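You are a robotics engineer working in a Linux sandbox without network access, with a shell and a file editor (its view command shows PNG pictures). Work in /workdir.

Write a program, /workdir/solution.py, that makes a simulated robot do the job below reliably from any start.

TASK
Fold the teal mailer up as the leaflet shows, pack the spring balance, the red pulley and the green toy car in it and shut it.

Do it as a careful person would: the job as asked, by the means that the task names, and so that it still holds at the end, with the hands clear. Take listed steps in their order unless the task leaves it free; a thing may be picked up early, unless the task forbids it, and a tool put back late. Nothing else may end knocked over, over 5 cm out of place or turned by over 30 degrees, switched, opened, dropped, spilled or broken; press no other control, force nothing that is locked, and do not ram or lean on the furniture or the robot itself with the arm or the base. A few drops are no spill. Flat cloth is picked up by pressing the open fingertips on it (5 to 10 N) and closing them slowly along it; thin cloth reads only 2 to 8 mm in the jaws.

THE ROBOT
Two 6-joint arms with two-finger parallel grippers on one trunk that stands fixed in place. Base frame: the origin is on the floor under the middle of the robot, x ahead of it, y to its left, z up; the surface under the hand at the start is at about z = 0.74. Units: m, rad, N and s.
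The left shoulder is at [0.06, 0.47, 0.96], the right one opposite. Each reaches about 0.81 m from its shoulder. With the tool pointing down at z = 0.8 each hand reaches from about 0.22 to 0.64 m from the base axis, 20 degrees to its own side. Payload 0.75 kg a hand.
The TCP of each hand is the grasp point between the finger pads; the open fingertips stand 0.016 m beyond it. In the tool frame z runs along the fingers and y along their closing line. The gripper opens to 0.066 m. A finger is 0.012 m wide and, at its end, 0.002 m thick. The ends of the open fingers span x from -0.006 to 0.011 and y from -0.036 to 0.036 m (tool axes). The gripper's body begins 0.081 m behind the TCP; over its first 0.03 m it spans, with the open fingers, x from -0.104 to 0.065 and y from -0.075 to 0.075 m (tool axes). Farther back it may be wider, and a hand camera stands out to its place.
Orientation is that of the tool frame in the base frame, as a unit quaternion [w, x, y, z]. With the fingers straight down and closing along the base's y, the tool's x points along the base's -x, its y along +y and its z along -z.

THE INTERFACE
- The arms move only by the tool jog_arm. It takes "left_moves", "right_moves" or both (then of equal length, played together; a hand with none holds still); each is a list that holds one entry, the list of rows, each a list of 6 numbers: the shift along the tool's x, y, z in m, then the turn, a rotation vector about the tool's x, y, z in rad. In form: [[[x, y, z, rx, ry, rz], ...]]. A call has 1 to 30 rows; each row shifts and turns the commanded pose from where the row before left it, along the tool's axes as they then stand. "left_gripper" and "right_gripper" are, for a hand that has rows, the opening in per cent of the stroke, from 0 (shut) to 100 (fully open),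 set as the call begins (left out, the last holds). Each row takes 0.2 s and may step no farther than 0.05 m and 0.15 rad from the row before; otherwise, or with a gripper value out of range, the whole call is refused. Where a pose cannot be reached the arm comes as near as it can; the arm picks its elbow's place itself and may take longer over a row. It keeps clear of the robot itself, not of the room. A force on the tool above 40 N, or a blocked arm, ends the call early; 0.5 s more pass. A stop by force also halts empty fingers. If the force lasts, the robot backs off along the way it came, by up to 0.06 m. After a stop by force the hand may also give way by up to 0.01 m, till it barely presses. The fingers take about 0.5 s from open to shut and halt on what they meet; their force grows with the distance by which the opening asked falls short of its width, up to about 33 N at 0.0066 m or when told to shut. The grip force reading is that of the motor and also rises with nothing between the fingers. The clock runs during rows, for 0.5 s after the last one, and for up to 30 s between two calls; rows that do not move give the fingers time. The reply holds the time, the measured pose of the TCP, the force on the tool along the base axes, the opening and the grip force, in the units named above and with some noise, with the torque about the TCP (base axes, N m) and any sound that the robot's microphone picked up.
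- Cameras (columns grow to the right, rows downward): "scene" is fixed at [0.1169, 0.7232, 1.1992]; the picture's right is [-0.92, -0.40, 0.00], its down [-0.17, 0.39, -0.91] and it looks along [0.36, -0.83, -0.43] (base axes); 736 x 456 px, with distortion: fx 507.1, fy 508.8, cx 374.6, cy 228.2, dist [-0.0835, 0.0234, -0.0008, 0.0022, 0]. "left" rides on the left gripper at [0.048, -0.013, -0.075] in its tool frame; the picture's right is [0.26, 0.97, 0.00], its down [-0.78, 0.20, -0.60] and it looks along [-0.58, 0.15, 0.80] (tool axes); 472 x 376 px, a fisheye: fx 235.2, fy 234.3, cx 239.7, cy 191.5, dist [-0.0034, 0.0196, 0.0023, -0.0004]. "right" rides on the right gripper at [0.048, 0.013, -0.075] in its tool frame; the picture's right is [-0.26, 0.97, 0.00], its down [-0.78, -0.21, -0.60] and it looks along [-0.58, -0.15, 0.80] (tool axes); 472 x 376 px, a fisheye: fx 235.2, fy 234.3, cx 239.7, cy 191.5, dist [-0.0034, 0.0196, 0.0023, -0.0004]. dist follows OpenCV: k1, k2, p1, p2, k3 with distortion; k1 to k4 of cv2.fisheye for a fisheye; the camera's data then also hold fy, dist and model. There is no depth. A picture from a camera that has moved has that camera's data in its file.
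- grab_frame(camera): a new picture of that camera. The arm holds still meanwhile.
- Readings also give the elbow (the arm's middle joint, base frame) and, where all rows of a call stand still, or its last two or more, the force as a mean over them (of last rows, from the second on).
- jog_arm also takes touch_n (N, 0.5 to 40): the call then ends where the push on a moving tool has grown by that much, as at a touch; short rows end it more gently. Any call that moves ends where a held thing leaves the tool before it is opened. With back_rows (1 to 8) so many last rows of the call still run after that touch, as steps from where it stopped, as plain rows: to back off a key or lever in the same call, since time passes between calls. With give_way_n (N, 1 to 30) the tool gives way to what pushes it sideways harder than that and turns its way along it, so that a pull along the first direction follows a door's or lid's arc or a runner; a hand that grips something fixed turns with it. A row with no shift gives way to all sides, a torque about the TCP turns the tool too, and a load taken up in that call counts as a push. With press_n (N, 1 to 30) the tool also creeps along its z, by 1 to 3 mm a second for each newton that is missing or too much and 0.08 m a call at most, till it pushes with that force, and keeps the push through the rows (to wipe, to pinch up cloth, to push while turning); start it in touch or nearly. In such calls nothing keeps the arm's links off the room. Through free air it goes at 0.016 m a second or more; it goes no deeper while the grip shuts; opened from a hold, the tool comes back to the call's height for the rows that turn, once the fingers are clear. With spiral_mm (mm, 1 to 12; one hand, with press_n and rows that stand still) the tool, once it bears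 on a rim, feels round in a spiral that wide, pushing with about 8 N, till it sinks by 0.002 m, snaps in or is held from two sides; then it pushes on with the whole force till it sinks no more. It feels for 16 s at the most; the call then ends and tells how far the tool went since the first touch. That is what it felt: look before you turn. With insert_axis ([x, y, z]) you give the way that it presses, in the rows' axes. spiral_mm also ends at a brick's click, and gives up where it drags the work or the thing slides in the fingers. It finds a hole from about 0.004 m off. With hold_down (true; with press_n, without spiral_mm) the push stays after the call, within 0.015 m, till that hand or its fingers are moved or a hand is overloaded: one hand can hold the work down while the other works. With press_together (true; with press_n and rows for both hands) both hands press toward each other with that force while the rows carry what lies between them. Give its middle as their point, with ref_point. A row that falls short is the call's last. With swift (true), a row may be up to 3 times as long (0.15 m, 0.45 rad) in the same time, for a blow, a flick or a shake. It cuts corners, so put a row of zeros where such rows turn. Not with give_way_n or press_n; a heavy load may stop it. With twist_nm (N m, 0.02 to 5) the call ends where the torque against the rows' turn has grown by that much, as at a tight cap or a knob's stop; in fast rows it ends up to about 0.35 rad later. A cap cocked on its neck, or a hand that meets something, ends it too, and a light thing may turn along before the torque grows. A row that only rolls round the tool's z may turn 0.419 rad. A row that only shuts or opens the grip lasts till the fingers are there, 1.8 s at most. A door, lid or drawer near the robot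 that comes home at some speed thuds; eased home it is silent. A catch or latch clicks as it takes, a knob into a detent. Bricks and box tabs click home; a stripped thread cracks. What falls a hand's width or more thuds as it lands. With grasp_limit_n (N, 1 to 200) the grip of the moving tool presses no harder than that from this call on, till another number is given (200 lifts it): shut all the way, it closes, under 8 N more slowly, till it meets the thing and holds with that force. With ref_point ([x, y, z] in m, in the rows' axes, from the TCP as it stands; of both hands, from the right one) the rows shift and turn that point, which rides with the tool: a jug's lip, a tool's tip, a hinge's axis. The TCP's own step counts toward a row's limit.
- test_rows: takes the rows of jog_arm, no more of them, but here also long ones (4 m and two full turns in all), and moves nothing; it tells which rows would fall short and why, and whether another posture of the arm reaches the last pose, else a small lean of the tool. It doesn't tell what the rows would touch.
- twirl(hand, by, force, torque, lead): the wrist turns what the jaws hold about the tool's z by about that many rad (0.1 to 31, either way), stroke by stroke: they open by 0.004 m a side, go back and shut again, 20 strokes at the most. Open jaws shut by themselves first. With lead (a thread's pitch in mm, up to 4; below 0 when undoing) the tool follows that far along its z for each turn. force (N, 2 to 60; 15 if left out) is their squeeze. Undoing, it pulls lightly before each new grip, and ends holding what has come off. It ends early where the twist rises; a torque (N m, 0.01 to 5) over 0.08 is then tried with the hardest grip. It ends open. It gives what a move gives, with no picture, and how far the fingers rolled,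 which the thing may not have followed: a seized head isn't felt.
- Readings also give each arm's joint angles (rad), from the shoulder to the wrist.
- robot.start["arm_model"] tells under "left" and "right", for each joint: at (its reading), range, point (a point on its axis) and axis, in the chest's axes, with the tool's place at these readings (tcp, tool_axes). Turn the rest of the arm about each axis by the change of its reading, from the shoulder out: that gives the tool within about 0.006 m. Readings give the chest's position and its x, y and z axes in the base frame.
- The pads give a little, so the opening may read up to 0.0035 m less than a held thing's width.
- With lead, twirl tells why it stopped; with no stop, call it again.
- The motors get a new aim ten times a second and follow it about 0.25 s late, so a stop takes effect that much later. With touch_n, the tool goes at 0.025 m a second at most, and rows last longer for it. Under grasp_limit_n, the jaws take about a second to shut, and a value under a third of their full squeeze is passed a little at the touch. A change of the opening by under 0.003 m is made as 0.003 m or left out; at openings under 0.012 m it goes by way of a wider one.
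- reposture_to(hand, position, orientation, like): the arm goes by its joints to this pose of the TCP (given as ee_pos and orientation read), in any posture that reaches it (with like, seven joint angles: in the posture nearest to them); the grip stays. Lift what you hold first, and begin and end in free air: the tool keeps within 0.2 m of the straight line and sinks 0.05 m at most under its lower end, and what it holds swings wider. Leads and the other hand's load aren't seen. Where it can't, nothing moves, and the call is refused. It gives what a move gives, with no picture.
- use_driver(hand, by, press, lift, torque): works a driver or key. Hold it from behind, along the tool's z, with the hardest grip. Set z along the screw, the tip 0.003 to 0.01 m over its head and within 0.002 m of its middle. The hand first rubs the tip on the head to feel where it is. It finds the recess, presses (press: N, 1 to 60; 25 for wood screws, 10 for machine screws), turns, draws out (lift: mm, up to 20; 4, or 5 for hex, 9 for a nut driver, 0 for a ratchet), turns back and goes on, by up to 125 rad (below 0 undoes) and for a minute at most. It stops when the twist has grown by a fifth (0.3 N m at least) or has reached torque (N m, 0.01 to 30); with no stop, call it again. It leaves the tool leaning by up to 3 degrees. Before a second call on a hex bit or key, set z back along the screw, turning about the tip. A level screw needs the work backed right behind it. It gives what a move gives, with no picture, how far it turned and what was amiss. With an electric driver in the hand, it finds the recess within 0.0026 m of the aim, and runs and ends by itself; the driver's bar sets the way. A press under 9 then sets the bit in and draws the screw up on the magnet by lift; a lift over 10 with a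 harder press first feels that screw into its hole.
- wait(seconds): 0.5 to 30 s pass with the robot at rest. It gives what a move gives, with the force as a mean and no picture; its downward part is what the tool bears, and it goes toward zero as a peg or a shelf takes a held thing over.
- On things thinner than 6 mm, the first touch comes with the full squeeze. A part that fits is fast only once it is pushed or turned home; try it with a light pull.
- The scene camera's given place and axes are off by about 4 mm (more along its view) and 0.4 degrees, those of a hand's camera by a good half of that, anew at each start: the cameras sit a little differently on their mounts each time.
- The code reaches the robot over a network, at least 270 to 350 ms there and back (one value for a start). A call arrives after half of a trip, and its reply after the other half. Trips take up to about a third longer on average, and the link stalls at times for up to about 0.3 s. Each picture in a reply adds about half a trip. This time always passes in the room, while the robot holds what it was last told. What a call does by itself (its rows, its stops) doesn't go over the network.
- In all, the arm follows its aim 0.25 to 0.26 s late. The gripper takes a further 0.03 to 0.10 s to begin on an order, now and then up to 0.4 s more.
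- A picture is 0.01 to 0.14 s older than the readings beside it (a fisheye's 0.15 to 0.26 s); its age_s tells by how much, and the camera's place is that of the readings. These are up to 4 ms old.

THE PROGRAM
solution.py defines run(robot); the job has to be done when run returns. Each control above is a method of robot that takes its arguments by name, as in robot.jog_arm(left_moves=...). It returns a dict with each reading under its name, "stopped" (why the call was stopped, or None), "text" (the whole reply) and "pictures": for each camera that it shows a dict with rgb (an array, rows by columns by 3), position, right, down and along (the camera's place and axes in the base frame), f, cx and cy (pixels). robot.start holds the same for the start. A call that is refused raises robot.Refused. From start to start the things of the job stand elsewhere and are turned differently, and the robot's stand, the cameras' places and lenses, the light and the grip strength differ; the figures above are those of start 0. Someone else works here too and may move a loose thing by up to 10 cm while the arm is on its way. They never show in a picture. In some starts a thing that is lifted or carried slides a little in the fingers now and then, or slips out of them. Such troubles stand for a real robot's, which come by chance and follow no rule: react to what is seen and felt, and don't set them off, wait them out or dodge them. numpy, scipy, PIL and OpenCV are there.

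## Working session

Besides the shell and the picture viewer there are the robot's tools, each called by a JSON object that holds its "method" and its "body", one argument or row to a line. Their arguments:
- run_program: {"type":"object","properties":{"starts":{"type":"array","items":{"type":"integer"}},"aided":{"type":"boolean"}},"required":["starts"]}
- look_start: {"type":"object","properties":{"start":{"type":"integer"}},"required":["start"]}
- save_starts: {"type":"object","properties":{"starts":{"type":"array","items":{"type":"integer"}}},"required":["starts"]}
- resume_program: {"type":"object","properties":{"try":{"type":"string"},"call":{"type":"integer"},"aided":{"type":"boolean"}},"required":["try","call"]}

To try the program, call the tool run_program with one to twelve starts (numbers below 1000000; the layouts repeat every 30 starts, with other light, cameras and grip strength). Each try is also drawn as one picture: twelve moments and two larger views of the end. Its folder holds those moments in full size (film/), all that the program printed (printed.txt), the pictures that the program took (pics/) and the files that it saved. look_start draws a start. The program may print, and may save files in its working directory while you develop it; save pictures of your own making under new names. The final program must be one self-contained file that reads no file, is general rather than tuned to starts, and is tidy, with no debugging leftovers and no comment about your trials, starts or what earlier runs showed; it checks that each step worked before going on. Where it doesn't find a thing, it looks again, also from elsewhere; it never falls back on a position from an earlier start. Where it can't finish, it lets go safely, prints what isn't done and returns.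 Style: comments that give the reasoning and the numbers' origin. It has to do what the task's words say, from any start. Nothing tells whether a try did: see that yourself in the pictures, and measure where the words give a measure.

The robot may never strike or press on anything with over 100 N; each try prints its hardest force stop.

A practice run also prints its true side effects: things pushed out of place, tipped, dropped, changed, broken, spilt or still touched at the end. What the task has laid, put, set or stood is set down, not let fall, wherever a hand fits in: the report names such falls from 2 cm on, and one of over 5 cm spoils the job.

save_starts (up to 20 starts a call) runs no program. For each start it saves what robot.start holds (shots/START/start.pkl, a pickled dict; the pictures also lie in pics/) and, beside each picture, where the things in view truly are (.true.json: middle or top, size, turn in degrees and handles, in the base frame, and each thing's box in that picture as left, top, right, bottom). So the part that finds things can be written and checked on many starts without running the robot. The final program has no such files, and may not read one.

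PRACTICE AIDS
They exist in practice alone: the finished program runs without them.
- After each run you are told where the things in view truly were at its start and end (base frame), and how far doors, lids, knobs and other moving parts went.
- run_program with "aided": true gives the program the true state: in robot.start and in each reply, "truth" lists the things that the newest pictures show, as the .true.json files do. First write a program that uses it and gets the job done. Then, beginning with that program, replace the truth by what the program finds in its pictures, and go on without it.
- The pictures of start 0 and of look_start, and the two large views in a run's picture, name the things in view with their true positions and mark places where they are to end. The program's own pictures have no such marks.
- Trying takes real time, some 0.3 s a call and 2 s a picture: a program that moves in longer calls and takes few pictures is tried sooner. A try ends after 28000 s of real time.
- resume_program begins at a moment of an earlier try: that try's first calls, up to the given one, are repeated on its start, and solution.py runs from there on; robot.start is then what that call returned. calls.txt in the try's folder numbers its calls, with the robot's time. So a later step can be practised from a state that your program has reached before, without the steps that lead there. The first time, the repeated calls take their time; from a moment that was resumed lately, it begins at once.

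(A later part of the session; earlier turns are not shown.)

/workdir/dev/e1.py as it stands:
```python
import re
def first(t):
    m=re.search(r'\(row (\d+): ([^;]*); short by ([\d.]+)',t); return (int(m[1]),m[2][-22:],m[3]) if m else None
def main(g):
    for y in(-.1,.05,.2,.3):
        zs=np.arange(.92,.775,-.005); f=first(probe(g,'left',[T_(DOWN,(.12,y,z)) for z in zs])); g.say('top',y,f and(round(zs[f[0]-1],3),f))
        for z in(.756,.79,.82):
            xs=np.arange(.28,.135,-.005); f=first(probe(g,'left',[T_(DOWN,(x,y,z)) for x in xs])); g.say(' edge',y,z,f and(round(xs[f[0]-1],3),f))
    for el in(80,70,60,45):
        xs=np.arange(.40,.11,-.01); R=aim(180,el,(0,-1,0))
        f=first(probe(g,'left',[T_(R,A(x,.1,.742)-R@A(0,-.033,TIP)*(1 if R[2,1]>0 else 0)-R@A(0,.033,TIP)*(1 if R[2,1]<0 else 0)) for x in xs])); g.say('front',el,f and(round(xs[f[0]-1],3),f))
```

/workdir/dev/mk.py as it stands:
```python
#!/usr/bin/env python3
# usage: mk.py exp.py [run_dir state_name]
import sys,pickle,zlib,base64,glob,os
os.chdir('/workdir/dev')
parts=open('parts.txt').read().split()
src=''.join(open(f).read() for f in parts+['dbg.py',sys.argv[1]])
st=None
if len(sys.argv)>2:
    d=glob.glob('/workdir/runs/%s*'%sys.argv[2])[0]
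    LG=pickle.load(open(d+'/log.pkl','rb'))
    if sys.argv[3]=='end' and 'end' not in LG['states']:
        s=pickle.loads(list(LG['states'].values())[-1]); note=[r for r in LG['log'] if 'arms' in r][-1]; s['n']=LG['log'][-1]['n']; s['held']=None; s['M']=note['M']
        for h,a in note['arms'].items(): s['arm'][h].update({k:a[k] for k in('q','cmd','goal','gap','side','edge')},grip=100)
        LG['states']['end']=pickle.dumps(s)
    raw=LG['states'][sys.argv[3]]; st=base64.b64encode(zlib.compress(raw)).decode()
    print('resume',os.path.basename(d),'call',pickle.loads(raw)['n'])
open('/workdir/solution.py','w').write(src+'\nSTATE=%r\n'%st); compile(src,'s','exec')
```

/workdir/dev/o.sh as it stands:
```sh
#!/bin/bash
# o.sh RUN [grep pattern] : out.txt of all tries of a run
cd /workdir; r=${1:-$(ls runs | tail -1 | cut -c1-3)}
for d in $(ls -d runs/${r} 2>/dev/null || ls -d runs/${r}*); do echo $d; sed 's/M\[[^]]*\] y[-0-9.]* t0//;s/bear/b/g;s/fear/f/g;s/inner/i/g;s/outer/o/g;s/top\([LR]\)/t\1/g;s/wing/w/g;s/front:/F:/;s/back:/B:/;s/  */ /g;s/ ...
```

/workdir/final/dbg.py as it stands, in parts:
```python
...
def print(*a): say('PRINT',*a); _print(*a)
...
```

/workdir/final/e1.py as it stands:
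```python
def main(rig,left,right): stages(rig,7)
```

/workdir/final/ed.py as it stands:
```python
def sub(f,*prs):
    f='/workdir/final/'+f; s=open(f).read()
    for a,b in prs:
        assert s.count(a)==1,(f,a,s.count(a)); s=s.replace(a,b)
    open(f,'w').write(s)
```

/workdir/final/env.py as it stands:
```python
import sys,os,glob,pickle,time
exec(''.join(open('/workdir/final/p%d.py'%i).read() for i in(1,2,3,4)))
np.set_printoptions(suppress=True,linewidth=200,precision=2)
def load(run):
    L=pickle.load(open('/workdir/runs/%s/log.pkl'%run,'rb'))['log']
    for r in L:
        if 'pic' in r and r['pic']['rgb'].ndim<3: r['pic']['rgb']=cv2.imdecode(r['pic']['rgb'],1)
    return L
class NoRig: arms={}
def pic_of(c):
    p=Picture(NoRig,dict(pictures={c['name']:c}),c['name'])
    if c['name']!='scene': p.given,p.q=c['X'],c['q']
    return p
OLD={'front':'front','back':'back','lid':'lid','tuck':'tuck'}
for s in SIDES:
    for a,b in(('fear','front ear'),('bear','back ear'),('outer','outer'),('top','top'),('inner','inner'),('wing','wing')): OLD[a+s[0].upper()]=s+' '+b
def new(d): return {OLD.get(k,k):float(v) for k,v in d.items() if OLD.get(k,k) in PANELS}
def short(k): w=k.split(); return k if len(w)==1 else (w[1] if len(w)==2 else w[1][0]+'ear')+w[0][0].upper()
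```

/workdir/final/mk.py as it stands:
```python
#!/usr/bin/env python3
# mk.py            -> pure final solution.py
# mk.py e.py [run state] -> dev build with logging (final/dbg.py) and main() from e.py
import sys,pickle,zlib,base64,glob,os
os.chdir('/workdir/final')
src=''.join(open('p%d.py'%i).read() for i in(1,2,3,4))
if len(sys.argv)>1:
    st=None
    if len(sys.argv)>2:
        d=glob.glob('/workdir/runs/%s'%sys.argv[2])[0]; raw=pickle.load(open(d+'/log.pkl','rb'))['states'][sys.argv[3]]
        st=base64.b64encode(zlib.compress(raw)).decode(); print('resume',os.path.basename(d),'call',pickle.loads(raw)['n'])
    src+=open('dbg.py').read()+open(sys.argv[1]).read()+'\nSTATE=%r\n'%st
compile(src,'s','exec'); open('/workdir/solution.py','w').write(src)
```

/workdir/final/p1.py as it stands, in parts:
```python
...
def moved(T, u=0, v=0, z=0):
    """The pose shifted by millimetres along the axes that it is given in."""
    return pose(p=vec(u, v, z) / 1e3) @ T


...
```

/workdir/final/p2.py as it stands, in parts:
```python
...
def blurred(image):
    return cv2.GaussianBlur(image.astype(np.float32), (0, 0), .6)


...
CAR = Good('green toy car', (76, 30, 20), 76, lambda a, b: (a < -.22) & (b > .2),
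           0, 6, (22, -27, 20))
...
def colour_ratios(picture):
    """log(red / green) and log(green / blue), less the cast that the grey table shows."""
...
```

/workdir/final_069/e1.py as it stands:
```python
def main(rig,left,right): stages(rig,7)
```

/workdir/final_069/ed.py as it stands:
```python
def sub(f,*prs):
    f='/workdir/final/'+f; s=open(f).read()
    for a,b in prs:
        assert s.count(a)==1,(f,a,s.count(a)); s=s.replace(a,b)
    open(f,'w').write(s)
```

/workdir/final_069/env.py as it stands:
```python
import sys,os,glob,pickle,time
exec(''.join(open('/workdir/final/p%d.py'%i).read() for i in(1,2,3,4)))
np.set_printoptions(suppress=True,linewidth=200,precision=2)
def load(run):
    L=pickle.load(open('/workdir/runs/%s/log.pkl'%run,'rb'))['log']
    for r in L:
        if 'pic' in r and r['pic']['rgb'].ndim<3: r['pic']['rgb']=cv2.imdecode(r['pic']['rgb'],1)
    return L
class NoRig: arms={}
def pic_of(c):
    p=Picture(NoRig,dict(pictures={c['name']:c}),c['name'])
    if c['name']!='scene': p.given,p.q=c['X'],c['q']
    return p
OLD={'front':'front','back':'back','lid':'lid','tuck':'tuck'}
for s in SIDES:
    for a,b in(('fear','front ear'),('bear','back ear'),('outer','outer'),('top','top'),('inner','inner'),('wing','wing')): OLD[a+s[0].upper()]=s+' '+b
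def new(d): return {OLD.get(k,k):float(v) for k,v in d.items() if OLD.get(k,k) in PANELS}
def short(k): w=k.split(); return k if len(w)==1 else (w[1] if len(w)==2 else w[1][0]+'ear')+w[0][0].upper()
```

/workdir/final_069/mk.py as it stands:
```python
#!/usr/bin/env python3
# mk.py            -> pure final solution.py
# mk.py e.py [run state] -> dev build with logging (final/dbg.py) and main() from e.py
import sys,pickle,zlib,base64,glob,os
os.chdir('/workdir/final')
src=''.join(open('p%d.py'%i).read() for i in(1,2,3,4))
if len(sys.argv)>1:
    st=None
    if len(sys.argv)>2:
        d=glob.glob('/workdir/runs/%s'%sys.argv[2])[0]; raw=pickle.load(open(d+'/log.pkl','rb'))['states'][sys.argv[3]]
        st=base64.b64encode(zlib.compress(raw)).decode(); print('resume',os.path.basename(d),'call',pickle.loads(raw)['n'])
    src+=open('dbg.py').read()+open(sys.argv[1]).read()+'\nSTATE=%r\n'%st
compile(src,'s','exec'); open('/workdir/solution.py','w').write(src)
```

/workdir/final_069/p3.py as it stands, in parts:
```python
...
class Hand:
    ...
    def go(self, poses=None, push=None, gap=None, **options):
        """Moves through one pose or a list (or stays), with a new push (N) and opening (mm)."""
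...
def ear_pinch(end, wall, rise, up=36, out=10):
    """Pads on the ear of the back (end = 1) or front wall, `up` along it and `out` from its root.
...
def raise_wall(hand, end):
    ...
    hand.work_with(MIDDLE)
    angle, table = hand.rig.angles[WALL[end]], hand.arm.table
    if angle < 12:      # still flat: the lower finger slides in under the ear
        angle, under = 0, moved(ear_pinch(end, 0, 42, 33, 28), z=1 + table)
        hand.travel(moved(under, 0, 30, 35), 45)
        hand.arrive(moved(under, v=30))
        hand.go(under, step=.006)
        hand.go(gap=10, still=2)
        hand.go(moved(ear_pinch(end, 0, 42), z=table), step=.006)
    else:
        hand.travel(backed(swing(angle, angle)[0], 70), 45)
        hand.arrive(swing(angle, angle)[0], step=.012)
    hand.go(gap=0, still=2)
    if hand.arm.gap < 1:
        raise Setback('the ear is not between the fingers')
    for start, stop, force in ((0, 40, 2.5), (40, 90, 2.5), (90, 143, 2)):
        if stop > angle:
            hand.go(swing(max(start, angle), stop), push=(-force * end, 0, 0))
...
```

```bash
cd /workdir && python3 final/mk.py e1.py 069_start34 end
```

```text
resume 069_start34 call 704
```

{"method": "resume_program", "body": {
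  "try": "069_start34",
  "call": 704,
  "aided": true
}}

```text
start 34: the program ran to its end; ended at 1703 s after 69 calls; force stops 0; side effects: kit car was dropped, not set down; green toy car was let fall 9 cm into its place; picture: runs/070_start34/film.png
truly, at the start (base frame, m): teal mailer middle [0.355, 0.019, 0.741], turned -88.0 degrees; spring balance middle [0.48, -0.301, 0.77], turned -132.0 degrees; teal mailer inside top [0.359, 0.019, 0.743], turned -88.0 degrees; red pulley middle [0.533, -0.346, 0.77], turned -132.0 degrees; green toy car middle [0.429, -0.253, 0.774], turned -132.0 degrees; green car front right wheel middle [0.406, -0.263, 0.768], turned to 0.0 degrees (shut 0.0, open 360.0); goods board middle [0.481, -0.299, 0.754], turned -132.0 degrees; teal mailer left outer wall middle [0.351, 0.137, 0.741], turned to -0.0 degrees (shut 90.0, open 0.0); teal mailer front wall middle [0.272, 0.016, 0.741], turned to 0.0 degrees (shut 90.0, open 0.0); teal mailer back wall middle [0.439, 0.023, 0.741], turned to -0.0 degrees (shut 90.0, open 0.0); teal mailer left front ear middle [0.269, 0.125, 0.741], turned to -0.0 degrees (shut 90.0, open 0.0); teal mailer left back ear middle [0.433, 0.131, 0.741], turned to 0.0 degrees (shut 90.0, open 0.0); teal mailer left wall top middle [0.349, 0.17, 0.741], turned to 0.0 degrees (shut 90.0, open 0.0); green car rear right wheel middle [0.436, -0.229, 0.768], turned to 0.0 degrees (shut 0.0, open 360.0); teal mailer left inner wall middle [0.348, 0.202, 0.741], turned to 0.0 degrees (shut 90.0, open 0.0); teal mailer right outer wall middle [0.36, -0.099, 0.741], turned to -0.0 degrees (shut 90.0, open 0.0)
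truly, at the end (base frame, m): teal mailer middle [0.353, 0.062, 0.741], turned -91.0 degrees; spring balance middle [0.48, -0.301, 0.77], turned -132.0 degrees; teal mailer inside top [0.357, 0.062, 0.743], turned -91.0 degrees; red pulley middle [0.533, -0.346, 0.77], turned -132.0 degrees; green toy car middle [0.289, -0.127, 0.747], turned 149.0 degrees; teal mailer left lid wing middle [0.418, 0.138, 0.857], turned to 90.5 degrees (shut 90.0, open 0.0); teal mailer right lid wing middle [0.414, -0.015, 0.857], turned to 93.7 degrees (shut 90.0, open 0.0); teal mailer tuck flap middle [0.456, 0.06, 0.916], turned to 41.5 degrees (shut 90.0, open 0.0); teal mailer right wall top middle [0.351, -0.023, 0.801], turned to 88.7 degrees (shut 90.0, open 0.0); teal mailer left wall top middle [0.355, 0.147, 0.801], turned to 89.3 degrees (shut 90.0, open 0.0); teal mailer lid middle [0.434, 0.06, 0.846], turned to -29.5 degrees (shut 90.0, open 0.0); teal mailer right outer wall middle [0.351, -0.026, 0.771], turned to 89.5 degrees (shut 90.0, open 0.0); teal mailer left outer wall middle [0.355, 0.151, 0.771], turned to 89.5 degrees (shut 90.0, open 0.0); teal mailer right inner wall middle [0.351, -0.019, 0.772], turned to 90.6 degrees (shut 90.0, open 0.0); teal mailer left inner wall middle [0.355, 0.144, 0.772], turned to 90.0 degrees (shut 90.0, open 0.0); teal mailer left front ear middle [0.325, 0.148, 0.77], turned to 89.5 degrees (shut 90.0, open 0.0)
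truly, parts that move: green car front right wheel turns from 0 (shut) to 360 (open) degrees: 0 at the start, -368 to 0 on the way, -368 at the end; teal mailer left outer wall turns from 90 (shut) to 0 (open) degrees: -0 at the start, -0 to 90.5 on the way, 89.5 at the end; teal mailer front wall turns from 90 (shut) to 0 (open) degrees: 0 at the start, 0 to 141.6 on the way, 89.6 at the end; teal mailer back wall turns from 90 (shut) to 0 (open) degrees: -0 at the start, -0 to 90.1 on the way, 89.2 at the end; teal mailer left front ear turns from 90 (shut) to 0 (open) degrees: -0 at the start, -30 to 144.2 on the way, 89.5 at the end; teal mailer left back ear turns from 90 (shut) to 0 (open) degrees: 0 at the start, -29.4 to 147.3 on the way, 89.5 at the end; teal mailer left wall top turns from 90 (shut) to 0 (open) degrees: 0 at the start, -0.8 to 98.4 on the way, 89.3 at the end; green car rear right wheel turns from 0 (shut) to 360 (open) degrees: 0 at the start, -12.9 to 0 on the way, -1.8 at the end
Beginning afresh: the green toy car is not to be seen
Beginning afresh: the green toy car is not to be seen
Stopped: the green toy car is not to be seen. Not done: pack the goods; shut the lid
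```

```bash
cd /workdir && W=190 dev/o.sh 069_start43 'OBS' | tail -8; W=150 dev/o.sh 069_start35 'PRINT|GOOD|!' | head -24; grep -n "lift the right flap" runs/069_start44/out.txt | cut -c1-80
```

```text
631 OBS work<fold_flaps t1372 seen 0.99 moved -0 2 -0.2 lid:-31/-30 tuck:44/42
648 OBS stow<pack t1405 seen 0.97 moved 0 -3 0.1 ERR -0.1 -2.9 0.1
679 OBS stow<pack t1463 seen 0.97 moved 0 -3 0.1 ERR 0.1 -2.7 0.1
713 OBS stow<pack t1533 seen 0.96 moved 0 -3 0.1 ERR 0.2 -2.8 0.1
754 OBS pack_goods<carry_out t1596 seen 0.97 moved 0 -0 -0.0
765 OBS take_hold<work t1610 seen 0.96 moved 0 -2 0.1
776 OBS work<shut t1636 seen 0.91 moved -0 -0 -0.5 ERR -0.1 -2.4 -0.4 lid:15/15 tuck:55/55
812 OBS work<shut_lid t1722 seen 0.99 moved -2 3 0.3 lid:111/91 tuck:93/88
runs/069_start35
375 ! heard: click, click
460 ! stopped in row 3 (left hand): the held thing left the tool; the commanded pose is now the measured one
466 ! heard: click, click
633 GOOD green toy car locate<seek [243. -261. 22.] rel err [1. 3.] 0 0
635 GOOD green toy car locate<seek [241. -260. 22.] rel err [3. 3.] 0 0
635 PRINT Setback (green toy car): out of reach
645 GOOD green toy car locate<seek [243. -260. 22.] rel err [2. 2.] 0 0
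647 GOOD green toy car locate<seek [242. -260. 22.] rel err [3. 2.] 0 0
652 GOOD green toy car pick<pack [241. -258. 22.] rel [-2. -0. 0.] err [5. 2.] 0 0
664 GOOD green toy car stow<pack [9. -29. 37.] rel [2. -2. 1.] err [4. 1.] 1 43
675 GOOD green toy car locate<seek [22. -30. 22.] rel err [2. -9.] 0 0
675 GOOD green toy car locate<seek [30. -28. 3.] rel err [0. -0.] 0 0
677 GOOD green toy car locate<seek [23. -30. 22.] rel err [2. -8.] 0 0
677 GOOD green toy car locate<seek [30. -28. 3.] rel err [0. -0.] 1 0
679 GOOD red pulley locate<seek [144. -359. 22.] rel err [2. 2.] 0 0
681 GOOD red pulley locate<seek [144. -358. 22.] rel err [3. 1.] 0 0
685 GOOD red pulley pick<pack [144. -356. 22.] rel [-1. 1. 0.] err [4. 0.] 0 0
697 GOOD red pulley stow<pack [17. 40. 36.] rel [-1. 1. -165.] err [0. 3.] 15 20
708 GOOD red pulley locate<seek [14. 35. 22.] rel err [6. -11.] 0 0
708 GOOD red pulley locate<seek [27. 39. 3.] rel err [2. 2.] 0 0
710 GOOD red pulley locate<seek [13. 36. 22.] rel err [4. -13.] 0 0
710 GOOD red pulley locate<seek [27. 39. 3.] rel err [2. 2.] 0 0
713 GOOD spring balance locate<seek [196. -311. 22.] rel err [-3. 1.] 0 0
308:331 PRINT Once more: lift the right flap
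323:347 PRINT Once more: lift the right flap
340:365 PRINT Once more: lift the right flap
```

```bash
cd /workdir && python3 - <<'E'
exec(open('/workdir/final/ed.py').read())
sub('p3.py',('''        hand.go(moved(ear_pinch(end, 0, 42), z=table), step=.006)
''','''        # Shut too low, the pads would lever the ear's root into the table.
        hand.go(moved(ear_pinch(end, 0, 42), z=2.5 + table), step=.006)
'''))
E
echo "def main(rig,left,right): rig.fumbled=True; stages(rig,7)" > final/e3.py; python3 final/mk.py e3.py 069_start34 end; awk '$1>=632 && $1<=646' runs/069_start35/out.txt | cut -c1-150; awk '$1>=303 && $1<=382' runs/069_start44/out.txt | grep -v -E 'settle|to_lookout'| cut -c1-130;  awk '$1>=733 && $1<=756' runs/069_start43/out.txt | grep -E 'GOOD|OBS' | cut -c1-150
```

```text
resume 069_start34 call 704
632 travel<look_at r at[ 185.4 -317.2  204.1] e[ 0.2 -0.4  1. ] F[-9 -4 -2] g66.0/0 
633 GOOD green toy car locate<seek [ 243. -261.   22.] rel  err [1. 3.] 0 0
634 travel<look_at r at[ 223.7 -265.8  121.9] e[-1.3  1.5 -0.8] F[0 0 2] g66.0/0 
635 GOOD green toy car locate<seek [ 241. -260.   22.] rel  err [3. 3.] 0 0
635 PRINT Setback (green toy car): out of reach
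636 recover<pack r at[ 225.4 -264.   129.7] e[1.7 1.7 5.9] F[-1 -1 -2] g66.0/0 
637 recover<pack r at[ 219.1 -266.6  178.7] e[0.2 1.  0.1] F[ 2  1 -3] g66.0/0 
638 travel<to_lookout l at[ 16.  140.8 230. ] e[ 1.   0.8 -0. ] F[-4  3  0] g66.0/0 
639 travel<to_lookout r at[  13.4 -139.5  226.6] e[-1.6  0.5 -3.4] F[5 5 0] g66.0/0 
642 OBS pack<pack_goods t1391 seen 0.98 moved -0 0 -0.0
642 BENCH [345.  70.   0.] board [ 554.5 -242.5   45. ]
643 travel<to_lookout l at[ 14.4 260.4 230. ] e[-0.6  0.4 -0. ] F[ 4 -2  0] g66.0/0 
644 travel<look_at r at[ 197.8 -275.8  199.9] e[2.  0.2 3.1] F[-7 -4 -2] g66.0/0 
645 GOOD green toy car locate<seek [ 243. -260.   22.] rel  err [2. 2.] 0 0
646 travel<look_at r at[ 226.5 -265.1  125.7] e[1.3 1.5 3. ] F[-6 -4  0] g66.0/0 
303 arrive<square_walls r at[ 114.3 -101.7  131. ] e[-0.6  2.3  3. ] F[-4 -5  0] g0.0/26 
306 square_walls<work r at[  55.7 -106.5  127.4] e[ 4.7 -2.5 -0.6] F[ 6  7 -4] g0.0/26 
307 square_walls<work r at[  99.  -107.3  126.7] e[ 1.  -3.3 -1.3] F[-5 -4  0] g0.0/25 
308 square_walls<work r at[  98.7 -160.8  148.8] e[ 0.7 -0.8 -1.2] F[ 5  5 -3] g0.0/26 
312 OBS work<square t692 seen 0.94 moved 0 -0 -0.0 front:84/83 back:84/83
313 travel<lift_edge r at[ -18.2 -218.4   60.4] e[ 1.8 -1.4  0.4] F[0 2 2] g65.6/0 
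314 arrive<lift_edge r at[ -20.6 -216.2   10.3] e[-0.6  0.8  0.3] F[0 0 1] g65.6/0 
317 touch<lift_edge r at[ -18.7 -217.2    8.1] e[ 1.3 -0.2  1.1] F[-2 -4  2] g65.6/0 
318 touch<lift_edge r at[ -20.3 -216.8    4.9] e[-0.3  0.2  0.9] F[-2 -5  2] g65.6/0 
319 touch<lift_edge r at[ -20.2 -216.7    2.6] e[-0.2  0.3  1.6] F[-2 -4  2] g65.6/0 
320 touch<lift_edge r at[ -19.7 -218.    -0.3] e[ 0.3 -1.   1.7] F[1 0 5] g65.6/0 
321 touch<lift_edge r at[ -19.6 -217.9   -0.2] e[ 0.4 -0.9  4.8] F[-3 -9  8] g66.0/1 
322 lift_edge<lift r at[ -21.7 -211.3    0.8] e[-1.7 -0.3  0.7] F[ -3 -14   4] g66.0/1 
323 lift_edge<lift r at[ -21.7 -211.1    3.5] e[-1.7  0.2 -2.6] F[-1 -7 -4] g66.0/0 
324 lift_edge<lift r at[ -27.1 -188.6   41.4] e[-7.1  9.8  3.7] F[-4 -6  0] g65.6/0 
326 dwell<lift_edge r at[ -26.1 -189.6   40.5] e[-6.1  8.7  2.9] F[0 0 1] g65.6/0 
327 lift_edge<lift r at[ -19.4 -200.9   38.9] e[ 0.6 -1.   0. ] F[ 3  7 -2] g65.6/0 
328 lift_edge<lift r at[ -19.1 -224.2   31.8] e[0.9 0.8 0.3] F[ 4  5 -3] g65.6/0 
331 OBS work<lift_and_raise t724 seen 0.93 moved 0 1 0.1 innerR:-2/-99
331 PRINT Once more: lift the right flap
332 travel<lift_edge r at[ -19.3 -218.3   61.5] e[ 0.7 -1.3  1.5] F[1 1 2] g65.6/0 
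333 arrive<lift_edge r at[ -19.8 -216.2    9.9] e[ 0.2  0.8 -0.1] F[1 1 1] g65.6/0 
334 touch<lift_edge r at[ -20.3 -216.3    7.7] e[-0.3  0.7  0.7] F[0 1 2] g65.6/0 
335 touch<lift_edge r at[ -20.  -216.2    4.4] e[-0.   0.8  0.4] F[0 1 2] g65.6/0 
336 touch<lift_edge r at[ -20.7 -216.5    1.3] e[-0.7  0.5  0.3] F[1 1 3] g65.6/0 
337 touch<lift_edge r at[ -21.  -216.6   -0.3] e[-1.   0.4  1.7] F[0 0 7] g66.0/0 
338 lift_edge<lift r at[ -23.  -211.3    0.5] e[-3.  -0.3  0.5] F[ -4 -18   4] g66.0/1 
339 lift_edge<lift r at[ -22.8 -211.2    3.7] e[-2.8  0.1 -2.3] F[ 3 -3 -3] g66.0/1 
340 lift_edge<lift r at[ -27.3 -189.    39.5] e[-7.3  9.4  1.9] F[-3 -5  1] g65.6/0 
342 dwell<lift_edge r at[ -28.3 -189.7   39.1] e[-8.3  8.7  1.5] F[1 2 1] g65.6/0 
343 lift_edge<lift r at[ -19.2 -200.9   39.2] e[ 0.8 -0.9  0.4] F[ 3  6 -4] g65.6/0 
344 lift_edge<lift r at[ -17.7 -224.2   33. ] e[2.3 0.8 1.6] F[ 3  6 -2] g65.6/0 
347 OBS work<lift_and_raise t752 seen 0.94 moved 0 0 0.1 innerR:-4/-99
347 PRINT Once more: lift the right flap
348 travel<lift_edge r at[ -18.3 -216.5   60.2] e[1.7 0.5 0.2] F[1 1 1] g65.6/0 
349 arrive<lift_edge r at[ -20.1 -217.2   11. ] e[-0.1 -0.2  1. ] F[1 1 2] g65.6/0 
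351 touch<lift_edge r at[ -20.  -216.2    8. ] e[0.  0.8 1. ] F[1 1 2] g65.6/0 
352 touch<lift_edge r at[ -19.8 -216.     5.5] e[0.2 1.  1.5] F[1 1 2] g65.6/0 
353 touch<lift_edge r at[ -19.8 -217.7    1.2] e[ 0.2 -0.7  0.2] F[0 0 2] g65.6/0 
354 touch<lift_edge r at[ -19.5 -217.5   -0.1] e[ 0.5 -0.5  1.9] F[-1 -2  6] g66.0/0 
355 touch<lift_edge r at[ -19.5 -217.5   -0.1] e[ 0.5 -0.5  4.9] F[-3 -4 13] g66.0/1 
356 lift_edge<lift r at[ -22.8 -211.     0.7] e[-2.8 -0.   0.6] F[ -5 -19   5] g66.0/0 
357 lift_edge<lift r at[ -22.2 -210.9    2.1] e[-2.2  0.1 -4.1] F[ -1 -10  -4] g66.0/1 
358 lift_edge<lift r at[ -29.4 -187.1   40.1] e[-9.4 11.   2.4] F[-3 -5  1] g65.6/0 
360 dwell<lift_edge r at[ -27.3 -188.7   40. ] e[-7.3  9.4  2.3] F[ 0 -2  1] g65.6/0 
361 lift_edge<lift r at[ -17.5 -199.5   39. ] e[2.5 0.2 0. ] F[ 4  6 -3] g65.6/0 
362 lift_edge<lift r at[ -18.4 -224.1   32.5] e[1.6 0.6 1. ] F[ 3  5 -4] g65.6/0 
365 OBS work<lift_and_raise t782 seen 0.93 moved 0 1 0.0 innerR:-4/-99
365 PRINT Once more: lift the right flap
366 travel<lift_edge r at[ -18.9 -216.5   62. ] e[1.1 0.5 2. ] F[0 1 3] g65.6/0 
367 arrive<lift_edge r at[ -20.2 -217.7   11.3] e[-0.2 -0.7  1.3] F[1 0 2] g65.6/0 
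370 touch<lift_edge r at[ -18.5 -215.     8.6] e[1.5 2.  1.6] F[-1 -2  2] g65.6/0 
371 touch<lift_edge r at[ -20.  -216.5    3. ] e[ 0.   0.5 -1. ] F[0 1 2] g65.6/0 
372 touch<lift_edge r at[ -20.  -217.2   -0.4] e[-0.  -0.2 -1.4] F[0 0 5] g65.6/0 
373 touch<lift_edge r at[ -20.1 -217.1   -0.4] e[-0.1 -0.1  1.6] F[-1 -1 11] g66.0/1 
374 lift_edge<lift r at[ -20.5 -210.4   -0.1] e[-0.5  0.6  0. ] F[ -4 -19   5] g66.0/1 
375 lift_edge<lift r at[ -20.5 -210.4    2.2] e[-0.5 -0.  -3.7] F[  0 -13  -4] g66.0/1 
376 lift_edge<lift r at[ -19.6 -197.8   38.4] e[ 0.4 -0.3  0.9] F[ -6 -21   9] g66.0/1 
378 dwell<lift_edge r at[ -19.8 -197.    38.7] e[0.2 0.4 1.3] F[ -1 -12  10] g66.0/0 
379 lift_edge<lift r at[ -18.8 -200.1   39. ] e[ 1.2 -1.1  0.3] F[ 4  5 -3] g65.6/0 
380 lift_edge<lift r at[ -18.2 -222.5   31.8] e[1.8 1.5 0.4] F[ 3  6 -2] g65.6/0 
733 GOOD green toy car locate<pack_goods [ 10. -23.  22.] rel  err [ -4. -14.] -1 0
733 GOOD green toy car locate<pack_goods [-35.  -4.   3.] rel  err [-23. -59.] 1 0
733 GOOD red pulley locate<pack_goods [ 8. 32. 22.] rel  err [  6. -17.] 0 0
733 GOOD red pulley locate<pack_goods [21. 38.  3.] rel  err [ 1. -3.] 3 0
733 GOOD spring balance locate<pack_goods [-18.  -4.  22.] rel  err [-2. -8.] 2 0
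733 GOOD spring balance locate<pack_goods [-11.  -2.   3.] rel  err [-4. -1.] 1 0
735 GOOD green toy car locate<seek [  9. -24.  22.] rel  err [ -3. -15.] -5 0
735 GOOD green toy car locate<seek [ 19. -23.   3.] rel  err [-4. -5.] -3 0
737 GOOD green toy car locate<seek [  7. -25.  22.] rel  err [ -2. -16.] -31 0
737 GOOD green toy car locate<seek [ 18. -25.   3.] rel  err [-1. -6.] -9 0
739 GOOD green toy car locate<pack_goods [-38.  -8.  22.] rel  err [-19. -62.] 5 0
739 GOOD green toy car locate<pack_goods [-34.  -7.   3.] rel  err [-20. -57.] 6 0
739 GOOD red pulley locate<pack_goods [ 7. 33. 22.] rel  err [  5. -18.] 90 0
739 GOOD red pulley locate<pack_goods [17. 38.  3.] rel  err [ 1. -7.] 0 0
739 GOOD spring balance locate<pack_goods [-17.  -4.  22.] rel  err [-2. -7.] 3 0
739 GOOD spring balance locate<pack_goods [-11.  -2.   3.] rel  err [-4. -0.] 1 0
741 GOOD green toy car locate<seek [ 10. -25.  22.] rel  err [ -2. -14.] -5 0
741 GOOD green toy car locate<seek [ 19. -23.   3.] rel  err [-3. -5.] -2 0
743 GOOD green toy car locate<seek [ 10. -26.  22.] rel  err [ -1. -14.] -1 0
743 GOOD green toy car locate<seek [ 19. -24.   3.] rel  err [-3. -5.] -3 0
745 GOOD green toy car locate<pack_goods [ 10. -24.  22.] rel  err [ -3. -14.] -2 0
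745 GOOD green toy car locate<pack_goods [-34.  -4.   3.] rel  err [-23. -58.] 0 0
745 GOOD red pulley locate<pack_goods [ 7. 33. 22.] rel  err [  5. -18.] 90 0
745 GOOD red pulley locate<pack_goods [21. 38.  3.] rel  err [ 1. -3.] 0 0
745 GOOD spring balance locate<pack_goods [-18.  -4.  22.] rel  err [-2. -7.] 3 0
745 GOOD spring balance locate<pack_goods [-10.  -2.   3.] rel  err [-3.  0.] 0 0
747 GOOD green toy car locate<seek [  9. -22.  22.] rel  err [ -5. -15.] -4 0
747 GOOD green toy car locate<seek [-33.  -3.   3.] rel  err [-25. -57.] -3 0
749 GOOD green toy car locate<seek [  5. -26.  22.] rel  err [ -1. -19.] -8 0
749 GOOD green toy car locate<seek [ 19. -26.   3.] rel  err [-1. -5.] -8 0
754 OBS pack_goods<carry_out t1596 seen 0.97 moved 0 -0 -0.0
```

{"method": "resume_program", "body": {
  "try": "069_start34",
  "call": 704,
  "aided": true
}}

```text
start 34: the program ran to its end; ended at 1743 s after 81 calls; force stops 0; side effects: kit car was dropped, not set down; green toy car was let fall 9 cm into its place; picture: runs/071_start34/film.png
truly, at the start (base frame, m): teal mailer middle [0.355, 0.019, 0.741], turned -88.0 degrees; spring balance middle [0.48, -0.301, 0.77], turned -132.0 degrees; teal mailer inside top [0.359, 0.019, 0.743], turned -88.0 degrees; red pulley middle [0.533, -0.346, 0.77], turned -132.0 degrees; green toy car middle [0.429, -0.253, 0.774], turned -132.0 degrees; green car front right wheel middle [0.406, -0.263, 0.768], turned to 0.0 degrees (shut 0.0, open 360.0); goods board middle [0.481, -0.299, 0.754], turned -132.0 degrees; teal mailer left outer wall middle [0.351, 0.137, 0.741], turned to -0.0 degrees (shut 90.0, open 0.0); teal mailer front wall middle [0.272, 0.016, 0.741], turned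 to 0.0 degrees (shut 90.0, open 0.0); teal mailer back wall middle [0.439, 0.023, 0.741], turned to -0.0 degrees (shut 90.0, open 0.0); teal mailer left front ear middle [0.269, 0.125, 0.741], turned to -0.0 degrees (shut 90.0, open 0.0); teal mailer left back ear middle [0.433, 0.131, 0.741], turned to 0.0 degrees (shut 90.0, open 0.0); teal mailer left wall top middle [0.349, 0.17, 0.741], turned to 0.0 degrees (shut 90.0, open 0.0); green car rear right wheel middle [0.436, -0.229, 0.768], turned to 0.0 degrees (shut 0.0, open 360.0); teal mailer left inner wall middle [0.348, 0.202, 0.741], turned to 0.0 degrees (shut 90.0, open 0.0); teal mailer right outer wall middle [0.36, -0.099, 0.741], turned to -0.0 degrees (shut 90.0, open 0.0)
truly, at the end (base frame, m): teal mailer middle [0.353, 0.062, 0.741], turned -91.0 degrees; spring balance middle [0.48, -0.301, 0.77], turned -132.0 degrees; teal mailer inside top [0.357, 0.062, 0.743], turned -91.0 degrees; red pulley middle [0.533, -0.346, 0.77], turned -132.0 degrees; green toy car middle [0.289, -0.127, 0.747], turned 149.0 degrees; teal mailer left lid wing middle [0.418, 0.138, 0.857], turned to 90.5 degrees (shut 90.0, open 0.0); teal mailer right lid wing middle [0.414, -0.015, 0.857], turned to 93.7 degrees (shut 90.0, open 0.0); teal mailer tuck flap middle [0.456, 0.06, 0.916], turned to 41.5 degrees (shut 90.0, open 0.0); teal mailer left wall top middle [0.355, 0.147, 0.801], turned to 89.3 degrees (shut 90.0, open 0.0); teal mailer right wall top middle [0.351, -0.023, 0.801], turned to 88.7 degrees (shut 90.0, open 0.0); teal mailer lid middle [0.434, 0.06, 0.846], turned to -29.5 degrees (shut 90.0, open 0.0); teal mailer left outer wall middle [0.355, 0.151, 0.771], turned to 89.5 degrees (shut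 90.0, open 0.0); teal mailer left inner wall middle [0.355, 0.144, 0.772], turned to 90.0 degrees (shut 90.0, open 0.0); teal mailer right outer wall middle [0.351, -0.026, 0.771], turned to 89.5 degrees (shut 90.0, open 0.0); teal mailer right inner wall middle [0.351, -0.019, 0.772], turned to 90.6 degrees (shut 90.0, open 0.0); teal mailer left front ear middle [0.325, 0.148, 0.77], turned to 89.5 degrees (shut 90.0, open 0.0)
truly, parts that move: green car front right wheel turns from 0 (shut) to 360 (open) degrees: 0 at the start, -368 to 0 on the way, -368 at the end; teal mailer left outer wall turns from 90 (shut) to 0 (open) degrees: -0 at the start, -0 to 89.5 on the way, 89.5 at the end; teal mailer front wall turns from 90 (shut) to 0 (open) degrees: 0 at the start, 0 to 89.6 on the way, 89.6 at the end; teal mailer back wall turns from 90 (shut) to 0 (open) degrees: -0 at the start, -0 to 89.2 on the way, 89.2 at the end; teal mailer left front ear turns from 90 (shut) to 0 (open) degrees: -0 at the start, -0 to 89.5 on the way, 89.5 at the end; teal mailer left back ear turns from 90 (shut) to 0 (open) degrees: 0 at the start, 0 to 0 on the way, 0 at the end; teal mailer left wall top turns from 90 (shut) to 0 (open) degrees: 0 at the start, 0 to 89.3 on the way, 89.3 at the end; green car rear right wheel turns from 0 (shut) to 360 (open) degrees: 0 at the start, -1.8 to 0 on the way, -1.8 at the end
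Beginning afresh: the green toy car is not to be seen
Beginning afresh: the green toy car is not to be seen
Stopped: the green toy car is not to be seen. Not done: pack the goods; shut the lid
```

```bash
cd /workdir && W=150 dev/o.sh 071_start34 'PRINT|GOOD|!|look_at' | head -40
```

```text
runs/071_start34
706 travel<look_at r at[126.2 -364.5 203.5] e[-0. -1.1 0.4] F[-7 -3 -2] g65.7/0 
707 GOOD green toy car locate<seek None
708 travel<look_at r at[127.4 -363.7 203.3] e[1.1 -0.3 0.1] F[-6 -2 -1] g65.7/0 
709 GOOD green toy car locate<seek None
710 travel<look_at r at[56.6 -185. 191.7] e[-1.3 -1.2 -0.4] F[-5 -6 -1] g65.7/0 
711 GOOD green toy car locate<seek None
712 travel<look_at r at[-47.4 -16.4 174.4] e[-2. 1. -0.4] F[-4 -9 -1] g65.7/0 
713 GOOD green toy car locate<seek [-63. -165. 22.] rel err [16. -20.] -6 167
713 GOOD green toy car locate<seek [-59. -179. 0.] rel err [5. -10.] -6 167
714 travel<look_at r at[-57.1 -178.4 101.6] e[-0.6 -0.4 -0.8] F[4 5 -2] g65.7/0 
715 GOOD green toy car locate<seek None
716 travel<look_at r at[6.4 -364.8 202.2] e[0.1 0.6 -0.9] F[5 4 0] g65.7/0 
717 GOOD green toy car locate<seek [-52. -215. 22.] rel err [-18. 18.] 0 167
717 GOOD green toy car locate<seek [-55. -203. 0.] rel err [-10. 8.] 0 167
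718 travel<look_at r at[-50.5 -202.8 101.8] e[1.6 -0.8 -0.5] F[-4 -4 0] g65.7/0 
719 GOOD green toy car locate<seek None
721 travel<look_at r at[130.7 -514. 205.3] e[1.9 -0.6 2.2] F[1 0 -4] g65.7/0 
722 GOOD green toy car locate<seek None
723 travel<look_at r at[211.1 -374.3 196. ] e[-0.2 0.5 -0.8] F[-6 -3 -2] g65.7/0 
724 GOOD green toy car locate<seek None
725 GOOD green toy car locate<seek None
725 PRINT Beginning afresh: the green toy car is not to be seen
734 travel<look_at r at[127. -364. 202.] e[0.9 -0.3 -1.2] F[-6 -3 -1] g65.7/0 
735 GOOD green toy car locate<seek None
736 travel<look_at r at[127.4 -364.3 201.6] e[1.3 -0.6 -1.5] F[6 3 0] g65.7/0 
737 GOOD green toy car locate<seek None
738 travel<look_at r at[57.4 -183.9 192.8] e[-0.4 -0.1 0.7] F[-6 -6 -2] g65.7/0 
739 GOOD green toy car locate<seek None
740 travel<look_at r at[-45.9 -19. 173.6] e[-0.5 -1.6 -1.2] F[-4 -10 -1] g65.7/0 
741 GOOD green toy car locate<seek [-63. -165. 22.] rel err [16. -20.] -6 167
741 GOOD green toy car locate<seek [-59. -179. 0.] rel err [5. -10.] -6 167
742 travel<look_at r at[-58.1 -178.6 102.6] e[-1.5 -0.4 0.3] F[4 6 -2] g65.7/0 
743 GOOD green toy car locate<seek None
744 travel<look_at r at[6.7 -365.3 203.7] e[0.6 0.4 0.6] F[5 2 0] g65.7/0 
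745 GOOD green toy car locate<seek [-53. -215. 22.] rel err [-18. 18.] 0 167
745 GOOD green toy car locate<seek [-55. -203. 0.] rel err [-10. 8.] 0 167
746 travel<look_at r at[-52.5 -204. 102.6] e[-0.3 -1.8 0.3] F[-2 -4 1] g65.7/0 
747 GOOD green toy car locate<seek None
749 travel<look_at r at[129.7 -513.4 203.2] e[1.1 0.3 0.1] F[0 0 -2] g65.7/0 
```

```bash
cd /workdir && cat > /tmp/b.py <<'E'
exec(open('/workdir/final/env.py').read())
ims=[]
for run,n in(('069_start43',733),('069_start43',747),('071_start34',715),('071_start34',719)):
    r=[r for r in load(run) if 'pic' in r and r['n']==n][0]; p=pic_of(r['pic']); im=r['pic']['rgb'].copy()
    m=CAR.colour(*colour_ratios(p)); im2=im.copy(); im2[m]=(255,0,255)
    (a,b),bright=colour_ratios(p),blurred(p.rgb).mean(2); grey=np.hypot(a,b)<.3
    if '34' in run: im2=np.dstack([(bright/np.percentile(bright[grey],70)*200).clip(0,255)]*3).astype(np.uint8); print(np.percentile(bright[grey],[50,70,80,90]))
    ims.append(np.vstack([im,im2]))
cv2.imwrite('/workdir/dev/z.png',np.hstack(ims)[...,::-1])
E
python3 /tmp/b.py
```

```text
[ 77.39 111.04 115.92 119.91]
[ 92.94 125.52 129.41 132.68]
```

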